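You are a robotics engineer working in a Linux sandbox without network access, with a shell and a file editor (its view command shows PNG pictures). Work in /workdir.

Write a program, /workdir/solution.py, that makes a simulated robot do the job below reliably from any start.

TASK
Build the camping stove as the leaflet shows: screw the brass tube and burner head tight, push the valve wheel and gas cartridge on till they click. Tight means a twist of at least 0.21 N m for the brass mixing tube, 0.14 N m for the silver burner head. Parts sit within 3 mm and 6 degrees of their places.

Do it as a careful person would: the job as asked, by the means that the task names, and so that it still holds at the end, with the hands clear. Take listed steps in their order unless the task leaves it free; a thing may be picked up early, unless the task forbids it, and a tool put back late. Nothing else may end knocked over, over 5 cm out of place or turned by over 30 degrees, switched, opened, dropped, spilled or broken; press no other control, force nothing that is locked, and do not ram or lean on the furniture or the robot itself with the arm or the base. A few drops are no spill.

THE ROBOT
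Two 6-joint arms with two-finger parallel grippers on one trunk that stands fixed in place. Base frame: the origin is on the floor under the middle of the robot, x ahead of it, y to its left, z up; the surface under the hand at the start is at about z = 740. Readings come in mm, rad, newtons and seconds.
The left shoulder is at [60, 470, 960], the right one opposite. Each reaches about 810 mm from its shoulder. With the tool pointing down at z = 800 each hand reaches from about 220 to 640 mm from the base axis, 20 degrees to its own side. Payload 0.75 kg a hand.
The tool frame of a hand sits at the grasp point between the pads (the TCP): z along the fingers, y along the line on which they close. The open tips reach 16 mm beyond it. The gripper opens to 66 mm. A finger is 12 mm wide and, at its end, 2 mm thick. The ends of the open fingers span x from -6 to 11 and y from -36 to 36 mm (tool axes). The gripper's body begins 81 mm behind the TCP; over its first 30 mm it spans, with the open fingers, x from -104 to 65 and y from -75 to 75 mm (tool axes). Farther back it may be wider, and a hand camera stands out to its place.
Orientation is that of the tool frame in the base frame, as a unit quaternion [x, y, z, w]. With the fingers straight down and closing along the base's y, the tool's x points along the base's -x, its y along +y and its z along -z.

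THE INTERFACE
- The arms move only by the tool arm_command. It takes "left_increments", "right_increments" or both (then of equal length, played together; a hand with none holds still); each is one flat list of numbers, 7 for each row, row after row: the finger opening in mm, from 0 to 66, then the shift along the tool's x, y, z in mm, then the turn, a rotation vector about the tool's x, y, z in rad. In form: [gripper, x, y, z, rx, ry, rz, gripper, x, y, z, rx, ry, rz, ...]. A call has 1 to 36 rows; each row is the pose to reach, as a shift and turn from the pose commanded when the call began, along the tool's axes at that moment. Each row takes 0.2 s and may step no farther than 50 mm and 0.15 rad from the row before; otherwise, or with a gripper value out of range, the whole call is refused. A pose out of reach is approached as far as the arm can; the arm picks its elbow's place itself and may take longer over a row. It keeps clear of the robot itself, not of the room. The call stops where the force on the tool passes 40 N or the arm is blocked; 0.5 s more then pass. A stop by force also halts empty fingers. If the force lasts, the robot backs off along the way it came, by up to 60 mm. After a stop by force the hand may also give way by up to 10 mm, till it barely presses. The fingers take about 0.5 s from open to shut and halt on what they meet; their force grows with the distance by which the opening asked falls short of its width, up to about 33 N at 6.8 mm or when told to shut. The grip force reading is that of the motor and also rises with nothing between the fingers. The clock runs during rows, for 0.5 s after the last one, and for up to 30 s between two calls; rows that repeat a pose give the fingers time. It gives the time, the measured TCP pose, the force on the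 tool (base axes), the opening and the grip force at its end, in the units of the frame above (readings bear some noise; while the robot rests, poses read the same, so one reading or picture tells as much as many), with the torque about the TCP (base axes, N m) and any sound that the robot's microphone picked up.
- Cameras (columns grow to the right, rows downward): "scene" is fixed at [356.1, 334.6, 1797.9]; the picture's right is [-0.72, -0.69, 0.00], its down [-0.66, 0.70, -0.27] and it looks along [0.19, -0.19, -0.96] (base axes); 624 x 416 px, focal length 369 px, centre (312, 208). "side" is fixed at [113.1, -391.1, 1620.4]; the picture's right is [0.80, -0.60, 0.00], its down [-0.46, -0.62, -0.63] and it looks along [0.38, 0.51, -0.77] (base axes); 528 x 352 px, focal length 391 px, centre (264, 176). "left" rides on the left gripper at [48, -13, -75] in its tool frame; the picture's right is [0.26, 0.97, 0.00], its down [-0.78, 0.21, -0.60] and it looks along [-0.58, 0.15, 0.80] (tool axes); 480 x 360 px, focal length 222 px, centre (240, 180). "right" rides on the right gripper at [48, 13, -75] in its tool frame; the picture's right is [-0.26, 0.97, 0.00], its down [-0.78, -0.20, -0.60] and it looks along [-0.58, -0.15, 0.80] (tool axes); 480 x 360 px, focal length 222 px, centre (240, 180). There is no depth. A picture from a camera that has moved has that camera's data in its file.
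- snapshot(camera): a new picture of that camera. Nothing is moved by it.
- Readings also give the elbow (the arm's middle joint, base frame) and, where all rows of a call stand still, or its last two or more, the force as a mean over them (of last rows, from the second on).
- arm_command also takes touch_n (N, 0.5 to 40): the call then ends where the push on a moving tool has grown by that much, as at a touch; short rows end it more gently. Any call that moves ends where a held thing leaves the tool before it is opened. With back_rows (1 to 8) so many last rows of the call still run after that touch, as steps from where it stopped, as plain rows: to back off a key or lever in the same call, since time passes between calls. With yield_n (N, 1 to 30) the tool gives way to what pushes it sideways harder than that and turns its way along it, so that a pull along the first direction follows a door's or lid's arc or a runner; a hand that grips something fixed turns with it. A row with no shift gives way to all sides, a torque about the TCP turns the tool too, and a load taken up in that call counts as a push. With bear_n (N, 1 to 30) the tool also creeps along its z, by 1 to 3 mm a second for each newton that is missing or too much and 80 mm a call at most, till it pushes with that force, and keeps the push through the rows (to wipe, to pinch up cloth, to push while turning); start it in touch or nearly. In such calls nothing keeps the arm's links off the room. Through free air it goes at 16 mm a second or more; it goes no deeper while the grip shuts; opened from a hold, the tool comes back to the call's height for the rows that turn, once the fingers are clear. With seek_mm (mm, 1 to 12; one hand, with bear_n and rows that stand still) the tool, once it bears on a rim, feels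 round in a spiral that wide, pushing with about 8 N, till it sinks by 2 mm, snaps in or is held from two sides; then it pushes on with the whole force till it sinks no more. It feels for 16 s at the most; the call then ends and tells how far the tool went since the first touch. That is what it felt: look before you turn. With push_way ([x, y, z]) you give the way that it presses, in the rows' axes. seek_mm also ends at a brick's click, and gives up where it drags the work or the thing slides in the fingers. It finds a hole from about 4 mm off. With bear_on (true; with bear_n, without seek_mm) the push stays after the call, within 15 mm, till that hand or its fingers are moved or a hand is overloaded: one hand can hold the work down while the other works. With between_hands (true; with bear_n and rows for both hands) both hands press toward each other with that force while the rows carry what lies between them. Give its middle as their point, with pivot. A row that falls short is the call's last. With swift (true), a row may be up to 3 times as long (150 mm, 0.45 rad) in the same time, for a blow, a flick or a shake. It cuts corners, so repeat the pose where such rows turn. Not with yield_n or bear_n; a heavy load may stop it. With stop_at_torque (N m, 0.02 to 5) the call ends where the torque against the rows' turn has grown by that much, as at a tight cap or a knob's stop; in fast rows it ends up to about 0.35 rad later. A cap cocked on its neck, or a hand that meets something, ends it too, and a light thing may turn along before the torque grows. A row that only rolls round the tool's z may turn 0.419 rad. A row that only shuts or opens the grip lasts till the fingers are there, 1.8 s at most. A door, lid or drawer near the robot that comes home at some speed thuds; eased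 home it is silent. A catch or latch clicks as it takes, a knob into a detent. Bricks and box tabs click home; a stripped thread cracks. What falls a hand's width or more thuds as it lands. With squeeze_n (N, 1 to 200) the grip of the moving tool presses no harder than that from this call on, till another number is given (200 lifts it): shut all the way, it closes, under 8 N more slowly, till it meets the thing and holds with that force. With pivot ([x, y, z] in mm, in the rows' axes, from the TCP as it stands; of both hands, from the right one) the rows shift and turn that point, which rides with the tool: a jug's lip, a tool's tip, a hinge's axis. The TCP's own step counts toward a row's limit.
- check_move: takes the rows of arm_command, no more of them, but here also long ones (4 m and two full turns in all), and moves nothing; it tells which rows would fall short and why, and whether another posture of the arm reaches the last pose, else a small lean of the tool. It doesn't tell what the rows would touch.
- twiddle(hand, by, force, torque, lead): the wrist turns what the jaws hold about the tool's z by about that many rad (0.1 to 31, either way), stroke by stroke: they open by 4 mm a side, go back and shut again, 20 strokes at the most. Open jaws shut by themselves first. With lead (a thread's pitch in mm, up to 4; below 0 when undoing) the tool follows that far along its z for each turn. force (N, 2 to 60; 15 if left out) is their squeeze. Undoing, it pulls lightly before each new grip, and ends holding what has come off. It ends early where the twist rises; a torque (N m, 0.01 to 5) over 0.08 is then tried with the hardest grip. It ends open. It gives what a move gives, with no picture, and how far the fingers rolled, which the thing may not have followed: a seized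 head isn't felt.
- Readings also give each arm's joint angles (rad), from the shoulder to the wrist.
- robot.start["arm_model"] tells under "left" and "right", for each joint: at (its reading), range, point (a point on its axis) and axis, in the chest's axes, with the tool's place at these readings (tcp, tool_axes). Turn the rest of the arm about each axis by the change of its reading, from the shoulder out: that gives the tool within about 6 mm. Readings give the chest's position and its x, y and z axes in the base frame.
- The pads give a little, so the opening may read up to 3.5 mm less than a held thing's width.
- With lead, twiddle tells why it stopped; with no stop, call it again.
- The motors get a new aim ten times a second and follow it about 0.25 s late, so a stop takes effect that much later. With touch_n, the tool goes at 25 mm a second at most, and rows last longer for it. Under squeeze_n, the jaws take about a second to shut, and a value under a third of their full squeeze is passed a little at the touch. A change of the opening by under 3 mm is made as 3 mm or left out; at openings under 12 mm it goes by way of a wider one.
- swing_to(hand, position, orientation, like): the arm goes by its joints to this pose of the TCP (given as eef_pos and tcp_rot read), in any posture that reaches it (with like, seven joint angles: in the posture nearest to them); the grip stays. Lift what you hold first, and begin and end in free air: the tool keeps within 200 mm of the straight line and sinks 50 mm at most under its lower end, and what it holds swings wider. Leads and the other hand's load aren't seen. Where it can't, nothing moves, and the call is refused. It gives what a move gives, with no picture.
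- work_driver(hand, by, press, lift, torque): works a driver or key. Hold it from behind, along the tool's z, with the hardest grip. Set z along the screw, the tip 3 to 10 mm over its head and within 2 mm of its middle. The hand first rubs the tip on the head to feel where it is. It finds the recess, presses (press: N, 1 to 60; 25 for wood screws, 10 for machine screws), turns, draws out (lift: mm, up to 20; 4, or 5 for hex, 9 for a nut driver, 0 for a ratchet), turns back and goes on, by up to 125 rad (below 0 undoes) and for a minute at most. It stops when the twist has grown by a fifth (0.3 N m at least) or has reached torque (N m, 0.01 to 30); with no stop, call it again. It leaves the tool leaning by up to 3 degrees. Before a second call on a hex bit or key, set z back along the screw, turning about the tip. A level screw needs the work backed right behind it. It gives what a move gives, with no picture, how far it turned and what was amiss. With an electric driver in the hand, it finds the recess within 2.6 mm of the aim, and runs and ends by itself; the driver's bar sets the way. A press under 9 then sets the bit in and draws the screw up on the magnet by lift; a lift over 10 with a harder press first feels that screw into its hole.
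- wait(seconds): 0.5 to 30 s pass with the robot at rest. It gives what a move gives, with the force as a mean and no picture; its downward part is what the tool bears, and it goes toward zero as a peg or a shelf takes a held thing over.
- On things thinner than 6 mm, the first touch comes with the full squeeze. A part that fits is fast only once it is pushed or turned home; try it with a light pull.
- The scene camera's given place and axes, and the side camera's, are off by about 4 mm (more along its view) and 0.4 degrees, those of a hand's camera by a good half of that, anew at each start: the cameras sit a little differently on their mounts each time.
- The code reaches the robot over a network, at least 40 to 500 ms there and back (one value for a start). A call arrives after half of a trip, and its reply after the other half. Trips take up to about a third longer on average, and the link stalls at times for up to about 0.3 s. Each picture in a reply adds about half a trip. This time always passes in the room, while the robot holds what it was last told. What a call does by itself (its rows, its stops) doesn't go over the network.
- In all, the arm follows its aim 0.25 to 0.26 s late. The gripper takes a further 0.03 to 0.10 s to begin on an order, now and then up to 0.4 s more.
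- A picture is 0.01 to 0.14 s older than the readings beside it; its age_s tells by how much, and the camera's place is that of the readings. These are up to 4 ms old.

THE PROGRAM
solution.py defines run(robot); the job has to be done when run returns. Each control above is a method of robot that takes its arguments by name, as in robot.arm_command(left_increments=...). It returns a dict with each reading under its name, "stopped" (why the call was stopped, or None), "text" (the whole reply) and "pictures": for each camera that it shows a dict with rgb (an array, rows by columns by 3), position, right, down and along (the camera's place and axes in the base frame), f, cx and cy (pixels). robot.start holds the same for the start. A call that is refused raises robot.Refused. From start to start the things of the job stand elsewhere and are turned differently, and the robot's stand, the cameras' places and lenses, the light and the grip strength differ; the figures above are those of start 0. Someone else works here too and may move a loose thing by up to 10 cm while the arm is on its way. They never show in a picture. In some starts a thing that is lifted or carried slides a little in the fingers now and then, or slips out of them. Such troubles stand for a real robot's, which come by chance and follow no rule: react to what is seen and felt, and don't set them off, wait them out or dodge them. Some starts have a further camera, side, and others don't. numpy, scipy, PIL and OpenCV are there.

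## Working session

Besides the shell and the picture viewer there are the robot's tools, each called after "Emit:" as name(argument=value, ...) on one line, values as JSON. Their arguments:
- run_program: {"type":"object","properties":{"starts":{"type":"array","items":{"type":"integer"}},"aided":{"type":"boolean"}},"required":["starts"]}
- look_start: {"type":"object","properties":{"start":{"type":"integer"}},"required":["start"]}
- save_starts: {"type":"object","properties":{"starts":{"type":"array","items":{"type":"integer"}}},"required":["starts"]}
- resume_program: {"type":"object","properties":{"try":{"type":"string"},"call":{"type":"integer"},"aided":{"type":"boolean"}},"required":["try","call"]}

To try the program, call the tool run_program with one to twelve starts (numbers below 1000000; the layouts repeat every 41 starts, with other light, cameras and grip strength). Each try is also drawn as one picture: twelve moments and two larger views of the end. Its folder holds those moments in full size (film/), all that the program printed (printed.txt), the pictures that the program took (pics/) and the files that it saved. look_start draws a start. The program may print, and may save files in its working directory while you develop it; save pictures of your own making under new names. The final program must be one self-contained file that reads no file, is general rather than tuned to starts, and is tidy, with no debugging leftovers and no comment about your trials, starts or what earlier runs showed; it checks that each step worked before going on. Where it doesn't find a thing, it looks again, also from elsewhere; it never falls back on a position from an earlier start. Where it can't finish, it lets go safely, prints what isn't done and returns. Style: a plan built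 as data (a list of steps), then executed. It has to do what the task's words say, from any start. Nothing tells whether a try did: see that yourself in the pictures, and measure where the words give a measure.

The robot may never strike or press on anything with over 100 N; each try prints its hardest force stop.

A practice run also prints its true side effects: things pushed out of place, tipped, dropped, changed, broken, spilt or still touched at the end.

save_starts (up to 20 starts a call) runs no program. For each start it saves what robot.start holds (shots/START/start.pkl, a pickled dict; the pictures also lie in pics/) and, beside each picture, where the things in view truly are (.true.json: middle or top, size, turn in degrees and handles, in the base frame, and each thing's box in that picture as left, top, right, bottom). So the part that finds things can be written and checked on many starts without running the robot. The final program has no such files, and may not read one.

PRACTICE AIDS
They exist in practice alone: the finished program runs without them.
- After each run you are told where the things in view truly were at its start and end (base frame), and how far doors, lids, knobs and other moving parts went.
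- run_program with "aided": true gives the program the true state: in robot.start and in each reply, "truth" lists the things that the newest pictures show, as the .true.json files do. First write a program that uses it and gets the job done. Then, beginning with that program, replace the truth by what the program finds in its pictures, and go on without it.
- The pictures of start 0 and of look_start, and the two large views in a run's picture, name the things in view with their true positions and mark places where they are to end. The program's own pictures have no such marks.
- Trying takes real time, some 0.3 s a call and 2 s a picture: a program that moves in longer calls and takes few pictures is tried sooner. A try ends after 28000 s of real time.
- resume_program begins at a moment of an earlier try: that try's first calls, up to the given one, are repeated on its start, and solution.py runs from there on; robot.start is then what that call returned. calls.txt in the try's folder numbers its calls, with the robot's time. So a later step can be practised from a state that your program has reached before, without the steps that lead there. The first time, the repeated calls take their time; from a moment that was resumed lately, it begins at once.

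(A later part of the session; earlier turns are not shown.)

```bash
cd /workdir && wc -l src/*.py && cat mk.sh && cat src/a_geom.py src/c_kin.py
```

```text
  220 src/a_geom.py
  164 src/b_vis.py
   68 src/c_kin.py
  119 src/d_things.py
   54 src/e2.py
   35 src/e3.py
   31 src/e4.py
   27 src/e5.py
   41 src/e6.py
   10 src/e7.py
  190 src/e_arm.py
   41 src/explib.py
  167 src/f_bench.py
  112 src/g_grasp.py
   78 src/h_skill.py
   51 src/x_dev.py
   49 src/x_exp.py
 1457 total
#!/bin/bash
cd /workdir; cat src/a_geom.py src/b_vis.py src/c_kin.py src/d_things.py src/e_arm.py src/f_bench.py $(ls src/[g-h]_*.py 2>/dev/null) src/x_dev.py src/$1.py > solution.py; python -c "exec(open('solution.py').read())"
import itertools
from functools import cached_property, lru_cache

import cv2
import numpy as np
from scipy.linalg import block_diag
from scipy.spatial import ConvexHull
from scipy.spatial.transform import Rotation

# ---------------------------------------------------------------- poses (4 x 4, mm and rad)
EX, EY, EZ = np.eye(3)
DEG = np.pi / 180


def unit(v):
    return np.asarray(v, float) / np.linalg.norm(v)


def rot(v):
    """Rotation matrix of a rotation vector."""
    return cv2.Rodrigues(np.asarray(v, float))[0]


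def rotvec(R):
    return Rotation.from_matrix(R[:3, :3]).as_rotvec()


def pose(p=(0, 0, 0), R=None):
    T = np.eye(4)
    T[:3, 3] = p
    if R is not None:
        T[:3, :3] = R
    return T


def shift(x=0.0, y=0.0, z=0.0):
    return pose((x, y, z))


def turn(axis, angle):
    return pose(R=rot(np.asarray(axis) * angle))


def nudge(x):
    """Pose of a shift x[:3] and a rotation vector x[3:6]."""
    return pose(x[:3], rot(x[3:6]))


def gap(A, B):
    """Shift and rotation vector that lead from A to B, in the axes of A."""
    D = inv(A) @ B
    return np.r_[D[:3, 3], rotvec(D)]


def inv(T):
    return pose(-T[:3, :3].T @ T[:3, 3], T[:3, :3].T)


def put(T, points):
    return np.asarray(points, float) @ T[:3, :3].T + T[:3, 3]


def wrap(a, period=2 * np.pi):
    return (a + period / 2) % period - period / 2


def ring(radius, n, z=0.0, phase=0.0):
    a = phase + np.arange(n) * 2 * np.pi / n
    return np.c_[radius * np.cos(a), radius * np.sin(a), np.full(n, z)]


def oblong(x, y, z):
    """Corners of a level rectangle with half sides x and y."""
    return np.array([[x, y, z], [-x, y, z], [-x, -y, z], [x, -y, z]], float)


# ---------------------------------------------------------------- shapes
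class Shape:
    """A rigid form: edges and round sides that show, and convex blocks that hide and collide."""

    def __init__(self, step=2.5):
        self.step = step
        self.edges = np.zeros((0, 2, 3))
        self.cones = []
        self.blocks = []
        self.skin = np.zeros((0, 3))

    def _points(self, points, tangents):
        self.edges = np.concatenate([self.edges, np.stack([points, tangents], 1)])
        return self

    def line(self, a, b):
        a, b = np.asarray(a, float), np.asarray(b, float)
        n = max(1, int(np.linalg.norm(b - a) / self.step + 0.137))
        t = (np.arange(n)[:, None] + 0.75) / (n + 0.5)
        return self._points(a + t * (b - a), np.tile(unit(b - a), (n, 1)))

    def loop(self, corners):
        for a, b in zip(corners, np.roll(corners, -1, 0)):
            self.line(a, b)
        return self

    def circle(self, radius, z):
        n = max(10, int(2 * np.pi * radius / self.step + 0.137))
        return self._points(ring(radius, n, z), ring(1, n, 0, np.pi / 2))

    def block(self, *corners):
        corners = np.vstack(corners)
        hull = ConvexHull(corners)
        middle = corners.mean(0)
        radius = np.linalg.norm(corners - middle, axis=1).max()
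        self.blocks.append((np.unique(hull.equations.round(4), axis=0), middle, radius))
        skin, step = [self.skin, corners], max(3.0, radius / 10)
        for face, (ends, others) in enumerate(zip(hull.simplices, hull.neighbors)):
            for k, other in enumerate(others):
                if other > face and hull.equations[face, :3] @ hull.equations[other, :3] < 0.9999:
                    a, b = corners[np.delete(ends, k)]
                    skin.append(np.linspace(a, b, int(np.linalg.norm(b - a) / step) + 2)[1:-1])
        self.skin = np.vstack(skin)
        return self

    def prism(self, top, foot, foot_edges=True):
        self.loop(top).block(top, foot)
        for a, b in zip(top, foot):
            self.line(a, b)
        return self.loop(foot) if foot_edges else self

    def box(self, x, y, z, foot_edges=True):
        """A box between the given pairs of bounds."""
        flat = np.array([[x[1], y[1]], [x[0], y[1]], [x[0], y[0]], [x[1], y[0]]], float)
        return self.prism(np.c_[flat, [z[1]] * 4], np.c_[flat, [z[0]] * 4], foot_edges)

    def rounded_box(self, x, y, z, r):
        """A box with rounded edges, which show only where they are its outline."""
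        low, high = np.array([x, y, z], float).T + [[r], [-r]]
        inner = np.array([[a, b, c] for a in (low[0], high[0]) for b in (low[1], high[1]) for c in (low[2], high[2])])
        for i, j in [(i, i + k) for k in (1, 2, 4) for i in range(8) if not i & k]:
            self.cones.append((inner[i], r, inner[j], r))
        return self.block(*[inner + r * np.sign(inner - inner.mean(0)) * d for d in np.eye(3)])

    def cone(self, r0, z0, r1, z1, rims=(True, True), solid=True):
        """A round piece about z, with its two rims as edges."""
        self.cones.append((np.array([0, 0, z0], float), r0, np.array([0, 0, z1], float), r1))
        for r, z, shown in ((r0, z0, rims[0]), (r1, z1, rims[1])):
            if shown:
                self.circle(r, z)
        n = 16 if max(r0, r1) < 25 else 32
        return self.block(ring(r0, n, z0), ring(r1, n, z1)) if solid else self

    def add(self, other, T=np.eye(4), edges=True):
        R = T[:3, :3]
        if edges:
            self._points(put(T, other.edges[:, 0]), other.edges[:, 1] @ R.T)
            self.cones += [(put(T, a), ra, put(T, b), rb) for a, ra, b, rb in other.cones]
        for planes, middle, radius in other.blocks:
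            n = planes[:, :3] @ R.T
            self.blocks.append((np.c_[n, planes[:, 3] - n @ T[:3, 3]], put(T, middle), radius))
        self.skin = np.vstack([self.skin, put(T, other.skin)])
        return self

    def outline(self, eye):
        """Edge points and tangents, with the outlines of the round sides as seen from eye."""
        extra = Shape(self.step)
        for a, ra, b, rb in self.cones:
            height = np.linalg.norm(b - a)
            axis = (b - a) / height
            along = (eye - a) @ axis
            out = eye - a - along * axis
            c = (ra + (rb - ra) * along / height) / max(np.linalg.norm(out), 1e-6)
            if abs(c) < 0.98:
                for sign in (1, -1):
                    d = c * unit(out) + sign * np.sqrt(1 - c * c) * np.cross(axis, unit(out))
                    extra.line(a + ra * d, b + rb * d)
        both = np.concatenate([self.edges, extra.edges])
        return both[:, 0], both[:, 1]

    def hides(self, eye, points, grow=-0.15):
        """Which of the points lie behind or in a block, grown by so many mm, as seen from eye."""
        hidden = np.zeros(len(points), bool)
        rays = points - eye
        lengths = np.linalg.norm(rays, axis=1)
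        for planes, middle, radius in self.blocks:
            radius += 2 * abs(grow)
            along = rays @ (middle - eye) / lengths
            near = np.flatnonzero(~hidden & ((middle - eye) @ (middle - eye) - along ** 2 < radius ** 2))
            if not len(near):
                continue
            start = planes[:, :3] @ eye + planes[:, 3] - grow
            slope = rays[near] @ planes[:, :3].T
            slope[np.abs(slope) < 1e-9] = 1e-9
            t = -start / slope
            enter = np.where(slope < 0, t, 0).max(1).clip(0)
            hidden[near] = enter < np.where(slope > 0, t, 1).min(1).clip(None, 1)
        return hidden

    def distance(self, points, limit):
        """How far the nearest of the points is from the blocks, up to limit; negative inside."""
        for planes, middle, radius in self.blocks:
            near = points[((points - middle) ** 2).sum(1) < (radius + max(limit, 0)) ** 2]
            if len(near):
                limit = min(limit, (near @ planes[:, :3].T + planes[:, 3]).max(1).min())
        return limit

    @cached_property
    def ball(self):
        """Middle and radius of a sphere round the blocks."""
        middle = (self.skin.min(0) + self.skin.max(0)) / 2
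        return middle, np.linalg.norm(self.skin - middle, axis=1).max()


def apart(a, A, b, B, limit):
    """The distance between the shapes a and b in the poses A and B, up to limit."""
    if np.linalg.norm(put(A, a.ball[0]) - put(B, b.ball[0])) > a.ball[1] + b.ball[1] + limit:
        return limit
    for one, other, T in ((a, b, inv(B) @ A), (b, a, inv(A) @ B)):
        points = put(T, one.skin)
        points = points[((points - other.ball[0]) ** 2).sum(1) < (other.ball[1] + max(limit, 0)) ** 2]
        if len(points):
            limit = other.distance(points, limit)
    return limit


# ---------------------------------------------------------------- kinematics
class Chain:
    """One arm: waist, shoulder, elbow, forearm roll, wrist bend, wrist roll."""

    USED = [0, 1, 3, 4, 5, 6]
    CRANK = 0.196  # the upper arm leans forward by this at a reading of zero

    def __init__(self, start, side):
        model = start["arm_model"][side]
        points = np.array(model["point"])
        self.shoulder = np.array(start["chest position"]).round() + points[1]
        self.upper = np.linalg.norm(points[3] - points[1])
        self.fore = np.linalg.norm(points[5] - points[3])
        self.hand = np.linalg.norm(model["tcp"] - points[5])
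        mirror = np.sign(model["axis"][0][2])
        self.signs = np.array([mirror, 1, 1, mirror, 1, mirror])
        self.low, self.high = np.array(model["range"])[self.USED].T

    def frames(self, q):
        """The frames of the six joints (each turned by its joint) and of the tool."""
        a = q * self.signs
        steps = [(self.shoulder, EZ), ((0, 0, 0), EY),
                 (self.upper * np.array([np.sin(self.CRANK), 0, np.cos(self.CRANK)]), EY),
                 ((0, 0, self.fore), EZ), ((0, 0, 0), EY), ((0, 0, 0), EZ)]
        T, out = np.eye(4), []
        for (offset, axis), angle in zip(steps, a):
            T = T @ pose(offset, rot(axis * angle))
            out.append(T)
        return out + [T @ shift(z=self.hand)]

    def tool(self, q):
        return self.frames(q)[-1]

    def jacobian(self, q):
        """Shift of the TCP and turn of the tool (base axes) for each joint."""
        frames = self.frames(q)
        axes = np.array([F[:3, k] * s for F, k, s in zip(frames, (2, 1, 1, 2, 1, 2), self.signs)])
        levers = frames[-1][:3, 3] - np.array([F[:3, 3] for F in frames[:6]])
        return np.vstack([np.cross(axes, levers).T, axes.T])

    def torques(self, q):
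        """The torques of the arm's own weight on shoulder and elbow (N m)."""
        frames = self.frames(q)
        reach = np.array([(put(frames[k], (0, 0, z)) - self.shoulder) @ frames[0][:3, 0]
                          for k, z in ((1, 150), (2, 100), (5, 70), (2, 0))])
        return 0.0095 * np.array([reach[:3].sum(), reach[1:3].sum() - 2 * reach[3]])

    def stretch(self, T):
        """Distance from the shoulder to the wrist."""
        return np.linalg.norm(T[:3, 3] - self.hand * T[:3, 2] - self.shoulder)

    def solve(self, T, near=None):
        """Joint angles for a tool pose, elbow up; a pose too far away gives a straight arm."""
        w = T[:3, 3] - self.hand * T[:3, 2] - self.shoulder
        d = np.linalg.norm(w)
        bend = np.arccos(np.clip((d * d - self.upper ** 2 - self.fore ** 2) / (2 * self.upper * self.fore), -1, 1))
        lean = np.arccos(w[2] / d) - np.arctan2(self.fore * np.sin(bend), self.upper + self.fore * np.cos(bend))
        waist = np.arctan2(w[1], w[0])
        M = (rot(EZ * waist) @ rot(EY * (lean + bend))).T @ T[:3, :3]
        wrist = [np.arctan2(M[1, 2], M[0, 2]), np.arccos(np.clip(M[2, 2], -1, 1)), np.arctan2(M[2, 1], -M[2, 0])]
        q = np.r_[waist, lean - self.CRANK, bend + self.CRANK, wrist] * self.signs
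        if near is not None:
            if abs(wrap(q[3] - near[3])) > np.pi / 2:
                q[3:] = q[3] + np.pi, -q[4], q[5] + np.pi
            q = near + wrap(q - near)
        return q
```

```bash
cd /workdir && cat src/b_vis.py src/d_things.py
```

```text
# ---------------------------------------------------------------- pictures
class Picture:
    """A camera picture with the means to find edges in it. Camera axes: right, down, along."""

    def __init__(self, shot):
        self.rgb = np.asarray(shot["rgb"])[..., :3]
        self.f = float(shot["f"])
        self.centre = np.array([shot["cx"] - 0.5, shot["cy"] - 0.5])
        axes = np.array([shot["right"], shot["down"], shot["along"]], float).T
        self.given = pose(shot["position"], Rotation.from_matrix(axes).as_matrix())
        self.size = np.array(self.rgb.shape[1::-1])
        self.smooth = cv2.GaussianBlur(self.rgb.astype(np.float32), (0, 0), 0.6)
        grey = self.rgb.mean(2).astype(np.float32)
        self.grain = float(np.median(np.abs(cv2.Laplacian(grey, cv2.CV_32F)))) / 3
        self._maps = {}

    def project(self, points):
        return self.centre + self.f * points[..., :2] / np.maximum(points[..., 2:], 1.0)

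    def ray(self, pixel):
        return np.r_[(np.asarray(pixel) - self.centre) / self.f, 1.0]

    def sample(self, pixels, image=None):
        pixels = pixels.astype(np.float32)
        image = self.smooth if image is None else image
        return cv2.remap(image, pixels[..., 0], pixels[..., 1], cv2.INTER_LINEAR,
                         borderMode=cv2.BORDER_REPLICATE)

    def faint(self, brightness):
        """The change per pixel that is half way to a clear edge."""
        return 1.0 + 0.7 * self.grain + 0.035 * brightness

    def edge_maps(self, blur):
        """Edge evidence for 8 directions of the edge's normal, spread over blur pixels."""
        if blur not in self._maps:
            gx, gy = (cv2.Sobel(self.smooth, cv2.CV_32F, dx, 1 - dx) / 8 for dx in (1, 0))
            xx, xy, yy = (gx * gx).mean(2), (gx * gy).mean(2), (gy * gy).mean(2)
            angle = 0.5 * np.arctan2(2 * xy, xx - yy)
            power = xx + yy
            power /= power + (1.5 * self.faint(self.smooth.mean(2))) ** 2
            maps = []
            for k in range(8):
                m = (power * np.cos(angle - k * np.pi / 8) ** 8).astype(np.float32)
                m = cv2.GaussianBlur(m, (0, 0), blur) - cv2.GaussianBlur(m, (0, 0), 3 * blur + 3)
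                maps.append(m)
            self._maps[blur] = np.array(maps)
        return self._maps[blur]

    def edges_across(self, pixels, normals, reach):
        """Offsets and strengths (0 to 1) of the edges along each normal; strength 0 where none."""
        offsets = np.arange(-reach - 1, reach + 1.01, 0.5)
        tangents = normals[:, ::-1] * [1, -1]
        base = pixels[:, None] + offsets[:, None] * normals[:, None]
        profile = sum(self.sample(base + t * tangents[:, None]) for t in (-1.6, -0.8, 0, 0.8, 1.6)) / 5
        change = np.sqrt(((profile[:, 2:] - profile[:, :-2]) ** 2).mean(2))
        a, b, c = change[:, :-2], change[:, 1:-1], change[:, 2:]
        peak = (b > a) & (b >= c)
        where = offsets[2:-2] + 0.25 * (c - a) / np.maximum(2 * b - a - c, 1e-6) * peak
        strength = b ** 2 / (b ** 2 + self.faint(profile[:, 2:-2].mean(2)) ** 2)
        nearby = cv2.dilate(b, np.ones((1, 11), np.uint8))
        return where, strength * peak * (b / np.maximum(nearby, 1e-6))


class Fit:
    """Fits a shape to the edges in a picture.

    The shape's pose in the camera is T @ nudge(x), where x is expected near zero with the
    covariance prior. screens lists what may hide it, as (shape, pose in the camera, margin).
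    """

    def __init__(self, picture, shape, T, prior, screens=()):
        self.picture, self.shape, self.start, self.screens = picture, shape, T, screens
        self.prior = self.cov = prior
        self.stiffness = np.linalg.inv(prior)
        self.x = np.zeros(6)
        self.support, self.count = 0.0, 0

    @property
    def T(self):
        return self.start @ nudge(self.x)

    @property
    def surprise(self):
        """How many standard deviations the result lies from what was expected."""
        return np.sqrt(self.x @ self.stiffness @ self.x)

    def visible(self):
        """The edge points in view, with their tangents."""
        picture, T = self.picture, self.T
        eye = inv(T)[:3, 3]
        points, tangents = self.shape.outline(eye)
        local = put(T, points)
        pixels = picture.project(local)
        keep = (local[:, 2] > 25) & (pixels > 4).all(1) & (pixels < picture.size - 5).all(1)
        keep &= np.abs((tangents @ T[:3, :3].T * local).sum(1)) < 0.97 * np.linalg.norm(local, axis=1)
        # Far edges are thinned to about one point in two pixels.
        density = np.minimum(1, self.shape.step * picture.f / local[keep, 2] / 2)
        keep[keep] = np.diff(np.floor(np.r_[0, np.cumsum(density)])) > 0
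        keep[keep] = ~self.shape.hides(eye, points[keep])
        for other, S, margin in self.screens:
            back = inv(S)
            keep[keep] = ~other.hides(back[:3, 3], put(back, local[keep]), margin)
        self.count = int(keep.sum())
        return points[keep], tangents[keep]

    def linear(self, points, tangents):
        """The points' pixels, the normals of their edges, and how the pixels move with x."""
        project, T = self.picture.project, self.T
        pixels = project(put(T, points))
        along = project(put(T, points + 0.01 * tangents)) - pixels
        normals = along[:, ::-1] * [1, -1] / np.maximum(np.linalg.norm(along, axis=1)[:, None], 1e-9)
        slopes = [project(put(self.start @ nudge(self.x + d), points)) - pixels for d in 1e-5 * np.eye(6)]
        return pixels, normals, np.stack(slopes, -1) / 1e-5

    def search(self, tries=600):
        """Random search over the prior, from coarse to fine, for the most edge evidence."""
        rng = np.random.default_rng(1)
        spread, size = self.prior, self.picture.size
        for blur in (10, 6, 3, 1.5):
            pixels, normals, slopes = self.linear(*self.visible())
            if self.count < 8:
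                break
            if np.median(np.einsum("nij,jk,nik->n", slopes, self.prior, slopes)) < (0.7 * blur) ** 2:
                continue
            pick = rng.permutation(len(pixels))[:300]
            bins = np.round(np.arctan2(normals[pick, 1], normals[pick, 0]) * 8 / np.pi).astype(int) % 8
            origin = self.x
            for _ in range(4):
                trial = rng.multivariate_normal(self.x, spread, tries, method="eigh")
                trial[0] = self.x
                at = np.rint(pixels[pick, :, None] + slopes[pick] @ (trial - origin).T).astype(int)
                u, v = at[:, 0].clip(0, size[0] - 1), at[:, 1].clip(0, size[1] - 1)
                score = self.picture.edge_maps(blur)[bins[:, None], v, u].sum(0) * blur / 2
                score -= 0.02 * np.einsum("ni,ij,nj->n", trial, self.stiffness, trial)
                best = trial[np.argsort(-score)[:tries // 16]]
                self.x = best[0]
                away = best - self.x
                spread = 0.8 * away.T @ away / len(best) + 0.2 * spread
            spread = spread + 0.01 * self.prior
        return self

    def refine(self, widths=(2, 1.4, 1, 0.7, 0.7)):
        """Robust least squares on the nearest edges, in ever narrower bands."""
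        for n, width in enumerate(widths):
            if n % 2 == 0:
                seen = self.visible()
            if self.count < 8:
                self.x, self.cov, self.support = np.zeros(6), self.prior, 0.0
                break
            pixels, normals, slopes = self.linear(*seen)
            where, strength = self.picture.edges_across(pixels, normals, np.ceil(2.5 * width + 1))
            J, step = np.einsum("ni,nij->nj", normals, slopes), np.zeros(6)
            for _ in range(4):
                like = (strength * np.exp(-0.5 * ((where - (J @ step)[:, None]) / width) ** 2)) ** 2
                total = like.sum(1) + 1e-9
                share = total / (total + 0.1)
                weight = share * 0.3 / width ** 2
                self.cov = np.linalg.inv(self.stiffness + J.T @ (weight[:, None] * J))
                step = self.cov @ (J.T @ (weight * (like * where).sum(1) / total) - self.stiffness @ self.x)
            self.x = self.x + step
            self.support = share.mean()
        return self


# ---------------------------------------------------------------- the things (mm)
# The board's frame has its origin on the board under the stove's boss; the racks lie toward +y.
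def spun(*profile, rims=None, step=1.5):
    """A round shape from (radius, height) pairs; rims tells which of them show as edges."""
    shape = Shape(step)
    rims = rims or [1] * len(profile)
    for k, ((r0, z0), (r1, z1)) in enumerate(zip(profile, profile[1:])):
        if z1 > z0:
            shape.cone(r0, z0, r1, z1, (False, False))
    for (r, z), shown in zip(profile, rims):
        if shown:
            shape.circle(r, z)
    return shape


def plate(outline, half, pieces):
    """A flat part in the x-z plane, made of convex pieces of its outline."""
    shape = Shape(2.0)
    front, back = (np.insert(np.array(outline, float), 1, y, axis=1) for y in (half, -half))
    for piece in pieces:
        shape.block(front[piece], back[piece])
    for a, b in zip(front, back):
        shape.line(a, b)
    return shape.loop(front).loop(back)


def socket(T, half, mouth, floor):
    """A socket of the dish, whose mouth has the pose T."""
    top = put(T, oblong(*half, 0))
    foot = top - np.outer((top[:, 2] - floor) / T[2, 2], T[:3, 2])
    return Shape(2.0).prism(top, foot).loop(put(T, oblong(*mouth, 0)))


PETAL_RACKS = [shift(50, 125 + 40 * k) for k in range(6)]
ARM_RACKS = [shift(-95, 190 + 50 * k) for k in range(3)]
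PETAL_MOUTHS = [turn(EZ, (30 + 60 * k) * DEG) @ shift(53.45, 0, 13.9) @ turn(EY, 17 * DEG) @ turn(EZ, np.pi / 2)
                for k in range(6)]
ARM_MOUTHS = [turn(EZ, 120 * k * DEG) @ shift(39.6, 0, 14.55) for k in range(3)]


def board_shape():
    shape = Shape(2.5).add(Shape(6).box((-165, 165), (-500, 380), (-15, 0), False))
    shape.loop(oblong(66.7, 66.7, 12.45)).loop(oblong(66.7, 66.7, 0)).loop(oblong(56.5, 56.5, 12.45))
    wall = Shape().block(*[oblong(66.7, 5.1, z) + [0, 61.6, 0] for z in (0, 12.45)])
    for k in range(4):
        shape.add(wall, turn(EZ, k * np.pi / 2))
    for x in (93, 137):
        shape.block(*[oblong(3, 55.5, z) + [x, -245, 0] for z in (0, 6)])
    for racks, x, y, z in ((PETAL_RACKS, 14.56, 6.44, 10.36), (ARM_RACKS, 13.66, 7.0, 11.3)):
        for T in racks:
            shape.add(Shape().box((-x, x), (-y, y), (0, z)), T)
    return shape


def body_shape():
    shape = Shape(2.5).rounded_box((-54, 54), (-54, 54), (0, 38.44), 3.85)
    shape.prism(ring(19.26, 3, 49.2, np.pi / 2), ring(19.26, 3, 38.44, np.pi / 2))
    shape.add(spun((3.67, 49.2), (3.67, 62.7)))
    shape.rounded_box((-13.7, 13.7), (-70, -51), (17.5, 37.1), 1.2)
    shape.rounded_box((-16.8, 16.8), (-107.7, -67.4), (15.6, 52.4), 1.2)
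    shape.add(spun((2.9, 52.4), (2.9, 62.5)), shift(y=-94.1))
    return shape.add(spun((22.2, 107.7), (22.2, 120.9), step=2.5), shift(z=33.3) @ turn(EX, np.pi / 2))


def dish_shape():
    """+x points to a corner of the three-cornered hole."""
    shape = spun((64, 0), (64, 3.53), (27.07, 3.53), (27.07, 12), step=2.0).loop(ring(22.7, 3, 12))
    for T in ARM_MOUTHS:
        shape.add(socket(T, (11.9, 4.88), (9.9, 2.87), 3.53))
    for T in PETAL_MOUTHS:
        shape.add(socket(T, (12.45, 4.38), (10.54, 2.33), 3.53))
    return shape


def petal_shape():
    half = [(9, 0), (9, 11.94), (19.93, 11.94), (29.52, 39.8), (21.93, 53.58), (14.65, 58.08)]
    return plate(half + [(-x, z) for x, z in half[::-1]], 1.0, [[0, 1, 10, 11], list(range(2, 10))])


def pot_arm_shape():
    """+x points to the long end."""
    outline = [(-7.93, 0), (7.93, 0), (7.93, 54.6), (33.9, 60.5), (33.9, 68.4), (-12.9, 68.4),
               (-12.9, 54.6), (-7.93, 54.6)]
    return plate(outline, 1.5, [[0, 1, 2, 7], [2, 3, 4, 5, 6]])


BOARD, BODY, DISH, PETAL, POT_ARM = board_shape(), body_shape(), dish_shape(), petal_shape(), pot_arm_shape()
TUBE = spun((16, 0), (16, 2.66), (9.8, 2.66), (9.8, 26), (5.4, 26), (5.4, 35))
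HEAD = spun((21.1, 0.3), (21.1, 10.8), (12, 13.3), rims=[1, 1, 0])
WHEEL = spun((12.5, 0), (12.5, 14.45), (10.7, 16.85))
CARTRIDGE = spun((32.5, 0), (32.5, 155), (32, 164), (26, 171), (16.6, 176), (16.6, 184.6),
                 rims=[1, 1, 0, 0, 1, 1], step=3.0)
TABLE = Shape().block(*[oblong(500, 900, z) for z in (-15, -60)])
LEAFLET = Shape().block(oblong(100, 330, -15) + [275, 0, 0], oblong(50, 330, 280) + [345, 0, 0])


@lru_cache(None)
def finger_shape(opening):
    """Both fingers, in the tool's frame."""
    shape = Shape()
    tip = [(x, y, 17) for x in (-2.5, 9) for y in (0, 2)]
    root = [(-26, 5, -48), (18, 4, -35), (-22, 25, -38), (16, 25, -36), (-26, 25, -75), (20, 25, -75), (-26, 6, -75)]
    knuckle = [(x, y, z) for x, z in ((16, -33), (27, -44), (27, -60), (16, -75)) for y in (4, 25)]
    for side in (1, -1):
        for corners in (tip + root, knuckle):
            shape.block((np.array(corners) + [0, opening / 2, 0]) * [1, side, 1])
    return shape


@lru_cache(None)
def hand_shape(opening):
    """The fingers with the rail, motors and cameras behind them."""
    shape = Shape().add(finger_shape(opening))
    for xs, y, zs in (((-26, 18), 76, (-72, -100)), ((-42, 24), 26, (-100, -215)),
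                      ((-107, -40), 25, (-95, -140)), ((18, 65), 27, (-69, -96))):
        shape.block([(x, side * y, z) for x in xs for side in (1, -1) for z in zs])
    return shape
```

```bash
cd /workdir && cat src/e_arm.py src/f_bench.py
```

```text
# ---------------------------------------------------------------- one arm
class Arm:
    """An arm that learns how its readings err and how far its joints lag behind their commands.

    error holds the joints' offsets (6), their give under the arm's weight (2), the shift of the
    board (3), the camera's seat (6), and what is left in the present posture (6).
    """

    LASTING = np.r_[[0.015, 0.02, 0.02, 0.03, 0.035, 0.03], 0.002, 0.004, 6, 6, 4, 1.3, 1.0, 2.5, [0.003] * 3]
    PASSING = np.r_[[0.35] * 3, [0.002] * 3]
    BANDS = np.array([2.7, 14, 5.5, 2.5, 4.5, 3.5]) * 1e-3  # friction holds a joint within these
    SCATTER = np.array([1.1, 1.8, 2.3, 2.2, 3.2, 2.0]) * 1e-3  # and this is how evenly it lands

    def __init__(self, robot, side):
        self.robot, self.side, self.reply = robot, side, robot.start
        self.chain = Chain(robot.start, side)
        self.aim = self.q = self.read()
        self.mount = inv(self.chain.tool(self.q)) @ Picture(robot.start["pictures"][side]).given
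        self.board = np.eye(4)
        self.opening = 66.0
        self.held = None
        self.forget()
        self.lag = np.c_[np.zeros(6), self.BANDS]
        self.lag_cov = np.array([np.diag([0.007, 0.25 * band]) ** 2 for band in self.BANDS])
        self.way = np.zeros(6)

    def forget(self):
        self.error = np.zeros(23)
        self.cov = np.diag(np.r_[self.LASTING, self.PASSING] ** 2)

    def reading(self, name):
        return np.array(self.reply[f"{self.side}_{name}"])

    def read(self):
        """The joint angles, refined by the more finely given position."""
        q = self.reading("joint angles")[Chain.USED]
        J, miss = self.chain.jacobian(q)[:3], self.reading("eef_pos") - self.chain.tool(q)[:3, 3]
        return q + J.T @ np.linalg.solve(J @ J.T + 1e4 * np.eye(3), miss)

    # Where the hand truly is, in the board's frame.
    def offsets(self, q, error):
        return error[:6] + np.r_[0, error[6:8] * self.chain.torques(q), 0, 0, 0]

    def tool(self, q=None, error=None):
        q, error = self.q if q is None else q, self.error if error is None else error
        T = self.chain.tool(q + self.offsets(q, error))
        return inv(self.board) @ shift(*error[8:11]) @ T @ nudge(error[17:])

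    def seat(self, error=None):
        return self.mount @ nudge((self.error if error is None else error)[11:17])

    def camera(self, error=None):
        return self.tool(error=error) @ self.seat(error)

    def solve(self, T, near=None):
        """The readings at which the tool has the pose T, or None where the arm can't take it."""
        goal = shift(*-self.error[8:11]) @ self.board @ T @ inv(nudge(self.error[17:]))
        if self.chain.stretch(goal) > 603:
            return None
        q = self.chain.solve(goal, near)
        q = q - self.offsets(q, self.error)
        inside = (q > self.chain.low + 0.04).all() and (q < self.chain.high - 0.04).all()
        return q if inside and abs(q[4]) > 0.12 else None

    def expect(self):
        """How the board, as the camera sees it, shifts with the errors."""
        here = self.camera()
        steps = 1e-5 * np.eye(23)
        return np.array([gap(inv(here), inv(self.camera(self.error + d))) for d in steps]).T / 1e-5

    def learn(self, fit, J):
        gain = self.cov @ J.T @ fit.stiffness
        self.error = self.error + gain @ fit.x
        self.cov = self.cov - gain @ (fit.prior - fit.cov) @ gain.T

    # Moving.
    def note(self, reply):
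        """Takes in new readings."""
        self.reply, before = reply, self.q
        self.q = self.read()
        keep = np.r_[np.ones(17), np.full(6, np.exp(-np.abs(self.q - before).sum()))]
        self.error = self.error * keep
        self.cov = self.cov * np.outer(keep, keep) + np.diag((1 - keep ** 2) * np.r_[self.LASTING, self.PASSING] ** 2)

    def send(self, aims, **options):
        """Commands these joint angles, one row each; tells why the robot stopped, if it did."""
        for first in range(0, len(aims), 20):
            part, origin = aims[first:first + 20], self.chain.tool(self.aim)
            rows = [float(v) for q in part for v in (self.opening, *gap(origin, self.chain.tool(q)))]
            self.note(self.robot.arm_command(**{f"{self.side}_increments": rows}, **options))
            self.aim = part[-1]
            if self.reply["stopped"]:
                self.aim, self.way = self.q, np.zeros(6)
                self.lag_cov[:, 0, 0] += 0.005 ** 2
                return self.reply["stopped"]
        return None

    def follow(self, path, pace=1.0, rest=1, free=True, **options):
        """Goes through these readings. Each joint's command leads by the lag that is expected."""
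        path = np.array([self.q, *path])
        poses = [self.chain.tool(q) for q in path]
        steps = np.array([gap(A, B) for A, B in zip(poses, poses[1:])])
        reach = np.abs(np.diff(path, axis=0))
        cost = np.maximum(np.linalg.norm(steps[:, :3], axis=1) / 30, np.linalg.norm(steps[:, 3:], axis=1) / 0.11)
        cost = np.maximum(cost, np.maximum(reach[:, :3].sum(1) / 0.07, reach[:, 3:].sum(1) / 0.13))
        clock = np.r_[0, np.cumsum(cost / pace)]
        ticks = [clock[-1]]
        for step in np.minimum(1, 0.2 * 1.6 ** np.minimum(np.arange(999), 9)):
            if ticks[0] - step <= 0:
                break
            ticks.insert(0, ticks[0] - step)
        aims, aim, at, moved = [], self.aim, self.q, np.zeros(6, bool)
        for t in ticks:
            q = np.array([np.interp(t, clock, column) for column in path.T])
            go = np.abs(q - at) > 0.0008
            go |= moved & ((q - at) * self.way > 0)
            self.way = np.where(go, np.sign(q - at), self.way)
            new = np.where(go, q + self.lag[:, 0] + self.way * self.lag[:, 1], aim)
            aims += self.between(aim, new)
            aim, at, moved = new, np.where(go, q, at), moved | go
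        travel = reach.sum(0)
        stopped = self.send(aims + [aim] * rest, **options)
        if free and not stopped:
            for j in np.flatnonzero(moved):
                h, P = np.array([1, self.way[j]]), self.lag_cov[j]
                P += np.diag([0.003 ** 2 * min(travel.sum(), 2) + 0.0004 ** 2, (0.03 * self.BANDS[j]) ** 2])
                gain = P @ h / (h @ P @ h + (self.SCATTER[j] + 0.01 * min(travel[j], 0.1)) ** 2)
                self.lag[j] += gain * (aim[j] - self.q[j] - h @ self.lag[j])
                P -= np.outer(gain, h @ P)
        return stopped

    def between(self, a, b):
        """Rows from a to b that are short enough."""
        step = gap(self.chain.tool(a), self.chain.tool(b))
        n = int(max(np.linalg.norm(step[:3]) / 47, np.linalg.norm(step[3:]) / 0.14)) + 1
        return [a + (b - a) * (k + 1) / n for k in range(n)]

    def line(self, T, start=None):
        """The readings along a straight way of the tool to T, or None."""
        q = self.q if start is None else start
        A = self.tool(q)
        step = gap(A, T)
        n = int(max(np.linalg.norm(step[:3]) / 8, np.linalg.norm(step[3:]) / 0.05)) + 1
        path = []
        for k in range(n):
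            q = self.solve(A @ nudge(step * (k + 1) / n), q)
            if q is None:
                return None
            path.append(q)
        return path

    def glide(self, T, **options):
        """Moves the tool straight to T."""
        path = self.line(T)
        if path is None:
            raise Trouble(f"the {self.side} hand can't reach that far")
        return self.follow(path, **options)

    def trim(self, goal, lead, slack):
        """The readings that best bring the frame lead (in the tool) to goal, and the present misfit.

        Each joint that moves adds its scatter, so only those are used that are worth it.
        """
        here = self.tool() @ lead
        miss = gap(here, goal) / slack
        J = np.array([gap(here, self.tool(self.q + d) @ lead) / slack for d in 1e-5 * np.eye(6)]).T / 1e-5
        noise = (J ** 2).sum(0) * self.SCATTER ** 2
        best = miss @ miss, np.zeros(6)
        for used in itertools.product((0, 1), repeat=6):
            A = J * used
            step = np.linalg.solve(A.T @ A + np.eye(6) / 0.05 ** 2, A.T @ miss)
            cost = ((miss - J @ step) ** 2).sum() + 0.6 * noise @ used
            best = min(best, (cost, step), key=lambda pair: pair[0])
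        return self.q + best[1], miss @ miss

    def settle(self, goal, lead=np.eye(4), slack=(0.4, 0.4, 0.8), tries=7):
        """Corrects the posture till the frame lead is within slack (mm, its own axes) of goal."""
        for _ in range(tries):
            q, misfit = self.trim(goal, lead, np.r_[slack, [0.015] * 3])
            if misfit < 2 or np.abs(q - self.q).max() < 0.0008:
                break
            self.follow([q])

    def grip(self, opening, **options):
        """Opens or shuts the fingers; gives the gap that they come to."""
        self.opening = float(opening)
        self.send([self.aim] * 4, **options)
        return float(self.reading("finger_gap"))


# ---------------------------------------------------------------- the bench
class Trouble(Exception):
    """Something went wrong that calls for another attempt."""


def spread(x, y, z, rx, ry, rz):
    """Covariance of a pose from its standard deviations (mm and degrees)."""
    return np.diag([x, y, z, rx * DEG, ry * DEG, rz * DEG]) ** 2


def carried(cov, T):
    """A pose covariance in the axes of a frame that has the pose T in the former one."""
    R, (x, y, z) = T[:3, :3], T[:3, 3]
    A = block_diag(R.T, R.T)
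    A[:3, 3:] = -R.T @ np.array([[0, -z, y], [z, 0, -x], [-y, x, 0]])
    return A @ cov @ A.T


class Thing:
    """A thing with its pose on what bears it: the board, another thing, or a hand."""

    def __init__(self, name, shape, T, cov=None, landmark=False):
        self.name, self.shape, self.landmark = name, shape, landmark
        self.bearer, self.rest = None, T
        self.cov = spread(0.1, 0.1, 0.1, 0.1, 0.1, 0.1) if cov is None else cov

    @property
    def T(self):
        if self.bearer is None:
            return self.rest
        return (self.bearer.tool() if isinstance(self.bearer, Arm) else self.bearer.T) @ self.rest

    def lay(self, bearer, cov, T=None):
        T = self.T if T is None else T
        self.bearer, self.rest, self.cov = bearer, np.eye(4), cov
        self.rest = inv(self.T) @ T


class Bench:
    """What is known of the things, and the means to look at them and to keep clear of them."""

    def __init__(self, robot):
        self.robot = robot
        self.arms = self.left, self.right = Arm(robot, "left"), Arm(robot, "right")
        self.things = {}
        self.add("table", TABLE, np.eye(4))
        self.add("leaflet", LEAFLET, np.eye(4))
        self.add("board", BOARD, np.eye(4), landmark=True)
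        self.add("body", BODY, np.eye(4), landmark=True)
        self.add("cartridge", CARTRIDGE, shift(115, -326.5, 32.5) @ turn(EX, -np.pi / 2))
        for k, T in enumerate(PETAL_RACKS):
            self.add(f"petal {k + 1}", PETAL, T @ turn(EX, 2.16 * DEG), landmark=True)
        for k, T in enumerate(ARM_RACKS):
            self.add(f"pot arm {k + 1}", POT_ARM, T @ turn(EX, 2.4 * DEG), landmark=True)

    def add(self, name, *args, **options):
        self.things[name] = Thing(name, *args, **options)

    def other(self, arm):
        return self.left if arm is self.right else self.right

    # Looking.
    def screens(self, arm, without):
        back = inv(arm.camera())
        screens = [(shape(round(float(a.reading("finger_gap")))), back @ a.tool(), 1.5)
                   for shape, a in ((finger_shape, arm), (hand_shape, self.other(arm)))]
        for thing in self.things.values():
            if thing not in without and thing.shape not in (TABLE, LEAFLET):
                doubt = np.sqrt(np.trace(thing.cov[:3, :3]))
                screens.append((thing.shape, back @ thing.T, -0.15 if doubt < 1 else min(doubt, 4)))
        return screens

    def look(self, arm):
        """Takes a picture with the hand's camera and learns from the landmarks where the hand is."""
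        picture = Picture(self.robot.snapshot(camera=arm.side)["pictures"][arm.side])
        landmarks = [thing for thing in self.things.values() if thing.landmark]
        shape = Shape(2.5)
        for thing in landmarks:
            shape.add(thing.shape, thing.T)
        J = arm.expect()
        blur = carried(spread(0.1, 0.1, 0.2, 0.04, 0.04, 0.04), inv(arm.camera()))
        fit = Fit(picture, shape, inv(arm.camera()), J @ arm.cov @ J.T + blur, self.screens(arm, landmarks))
        fit.search(1200).refine()
        picture.located = fit.support > 0.5 and fit.count > 40 and fit.surprise < 6
        if picture.located:
            arm.learn(fit, J)
        TRACE("look", arm, fit)
        return picture

    def fit(self, arm, picture, thing, T=None, cov=None):
        """Fits a thing to the hand's picture, near where it is expected."""
        T, cov = thing.T if T is None else T, thing.cov if cov is None else cov
        fit = Fit(picture, thing.shape, inv(arm.camera()) @ T, cov, self.screens(arm, [thing]))
        return fit.search().refine()

    def measure(self, arm, picture, thing, doubt=0, least=0.55):
        """Corrects a thing's pose from the hand's picture; tells whether it was there."""
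        fit = self.fit(arm, picture, thing, cov=thing.cov + doubt)
        TRACE(thing.name, arm, fit)
        if fit.support < least or fit.count < 15:
            return False
        thing.rest, thing.cov = thing.rest @ nudge(fit.x), fit.cov
        return True

    # Keeping clear.
    def clearance(self, arm, q, opening=None, load=None, ignore=(), limit=30.0):
        """The least distance from the arm, and from a load (shape, pose in the tool), to other things."""
        T = arm.tool(q)
        bodies = [(hand_shape(round(arm.opening if opening is None else opening)), T)]
        if load:
            bodies.append((load[0], T @ load[1]))
        others = [(thing.shape, thing.T) for thing in self.things.values()
                  if thing not in ignore and thing.bearer is not arm]
        other = self.other(arm)
        if other not in ignore:
            others.append((hand_shape(round(other.opening)), other.tool()))
        frames = [inv(arm.board) @ F for F in arm.chain.frames(q)]
        links = np.linspace(frames[2][:3, 3], frames[4][:3, 3], 16)
        for shape, S in others:
            for body, B in bodies:
                limit = apart(body, B, shape, S, limit)
            limit = min(limit, shape.distance(put(inv(S), links), limit + 32) - 32)
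        return limit

    def clear(self, arm, a, b, margin):
        """Whether the straight way between two postures keeps the margin, or gains it from its ends."""
        load = arm.held and (arm.held.shape, arm.held.rest)
        length = np.abs(b - a) @ [650, 650, 500, 250, 250, 110]
        ends = [self.clearance(arm, q, load=load, limit=margin) for q in (a, b)]
        done = 0.0
        while done < length:
            wanted = min(margin, ends[0] - 2 + 0.05 * done, ends[1] - 2 + 0.05 * (length - done))
            room = self.clearance(arm, a + (b - a) * done / length, load=load, limit=margin + 60)
            if room < wanted:
                return False
            done += max(12, 1.5 * (room - wanted))
        return True

    def route(self, arm, goal, margin=20):
        """A way through free air to a posture: straight, or by way of raised postures."""
        lifts = [np.array([0, -k * share, k * (share - 1), 0, k, 0]) for k in (0.12, 0.3, 0.5) for share in (1, 1.6)]
        ways = [[]] + [[arm.q + lift, goal + lift] for lift in lifts]
        rng = np.random.default_rng(2)
        for _ in range(60):
            lift = lifts[rng.integers(6)] + rng.normal(0, [0.1, 0.15, 0.2, 0.2, 0.3, 0.2])
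            ways.append([arm.q + lift, goal + lift])
        for way in ways:
            stops = [arm.q, *[q.clip(arm.chain.low + 0.1, arm.chain.high - 0.1) for q in way], goal]
            upright = all(q[4] > 0.12 and q[2] > 0.4 for q in way)
            if upright and all(self.clear(arm, a, b, margin) for a, b in zip(stops, stops[1:])):
                return stops[1:]
        raise Trouble(f"no free way for the {arm.side} hand")

    def travel(self, arm, goal):
        stopped = arm.follow(self.route(arm, goal))
        if stopped:
            raise Trouble(f"the {arm.side} hand was stopped: {stopped}")

    def viewpoint(self, arm, point, heading, tilt, distance, row=100):
        """The posture in which the camera sees a point from that far, or None."""
        R = rot(EZ * heading) @ rot(EY * -tilt) @ np.diag([-1.0, 1.0, -1.0])
        offset = put(arm.seat(), unit([0, (row - 180) / 222, 1]) * distance)
        q = arm.solve(pose(np.asarray(point) - R @ offset, R))
        load = arm.held and (arm.held.shape, arm.held.rest)
        return q if q is not None and self.clearance(arm, q, load=load) > 15 else None
```

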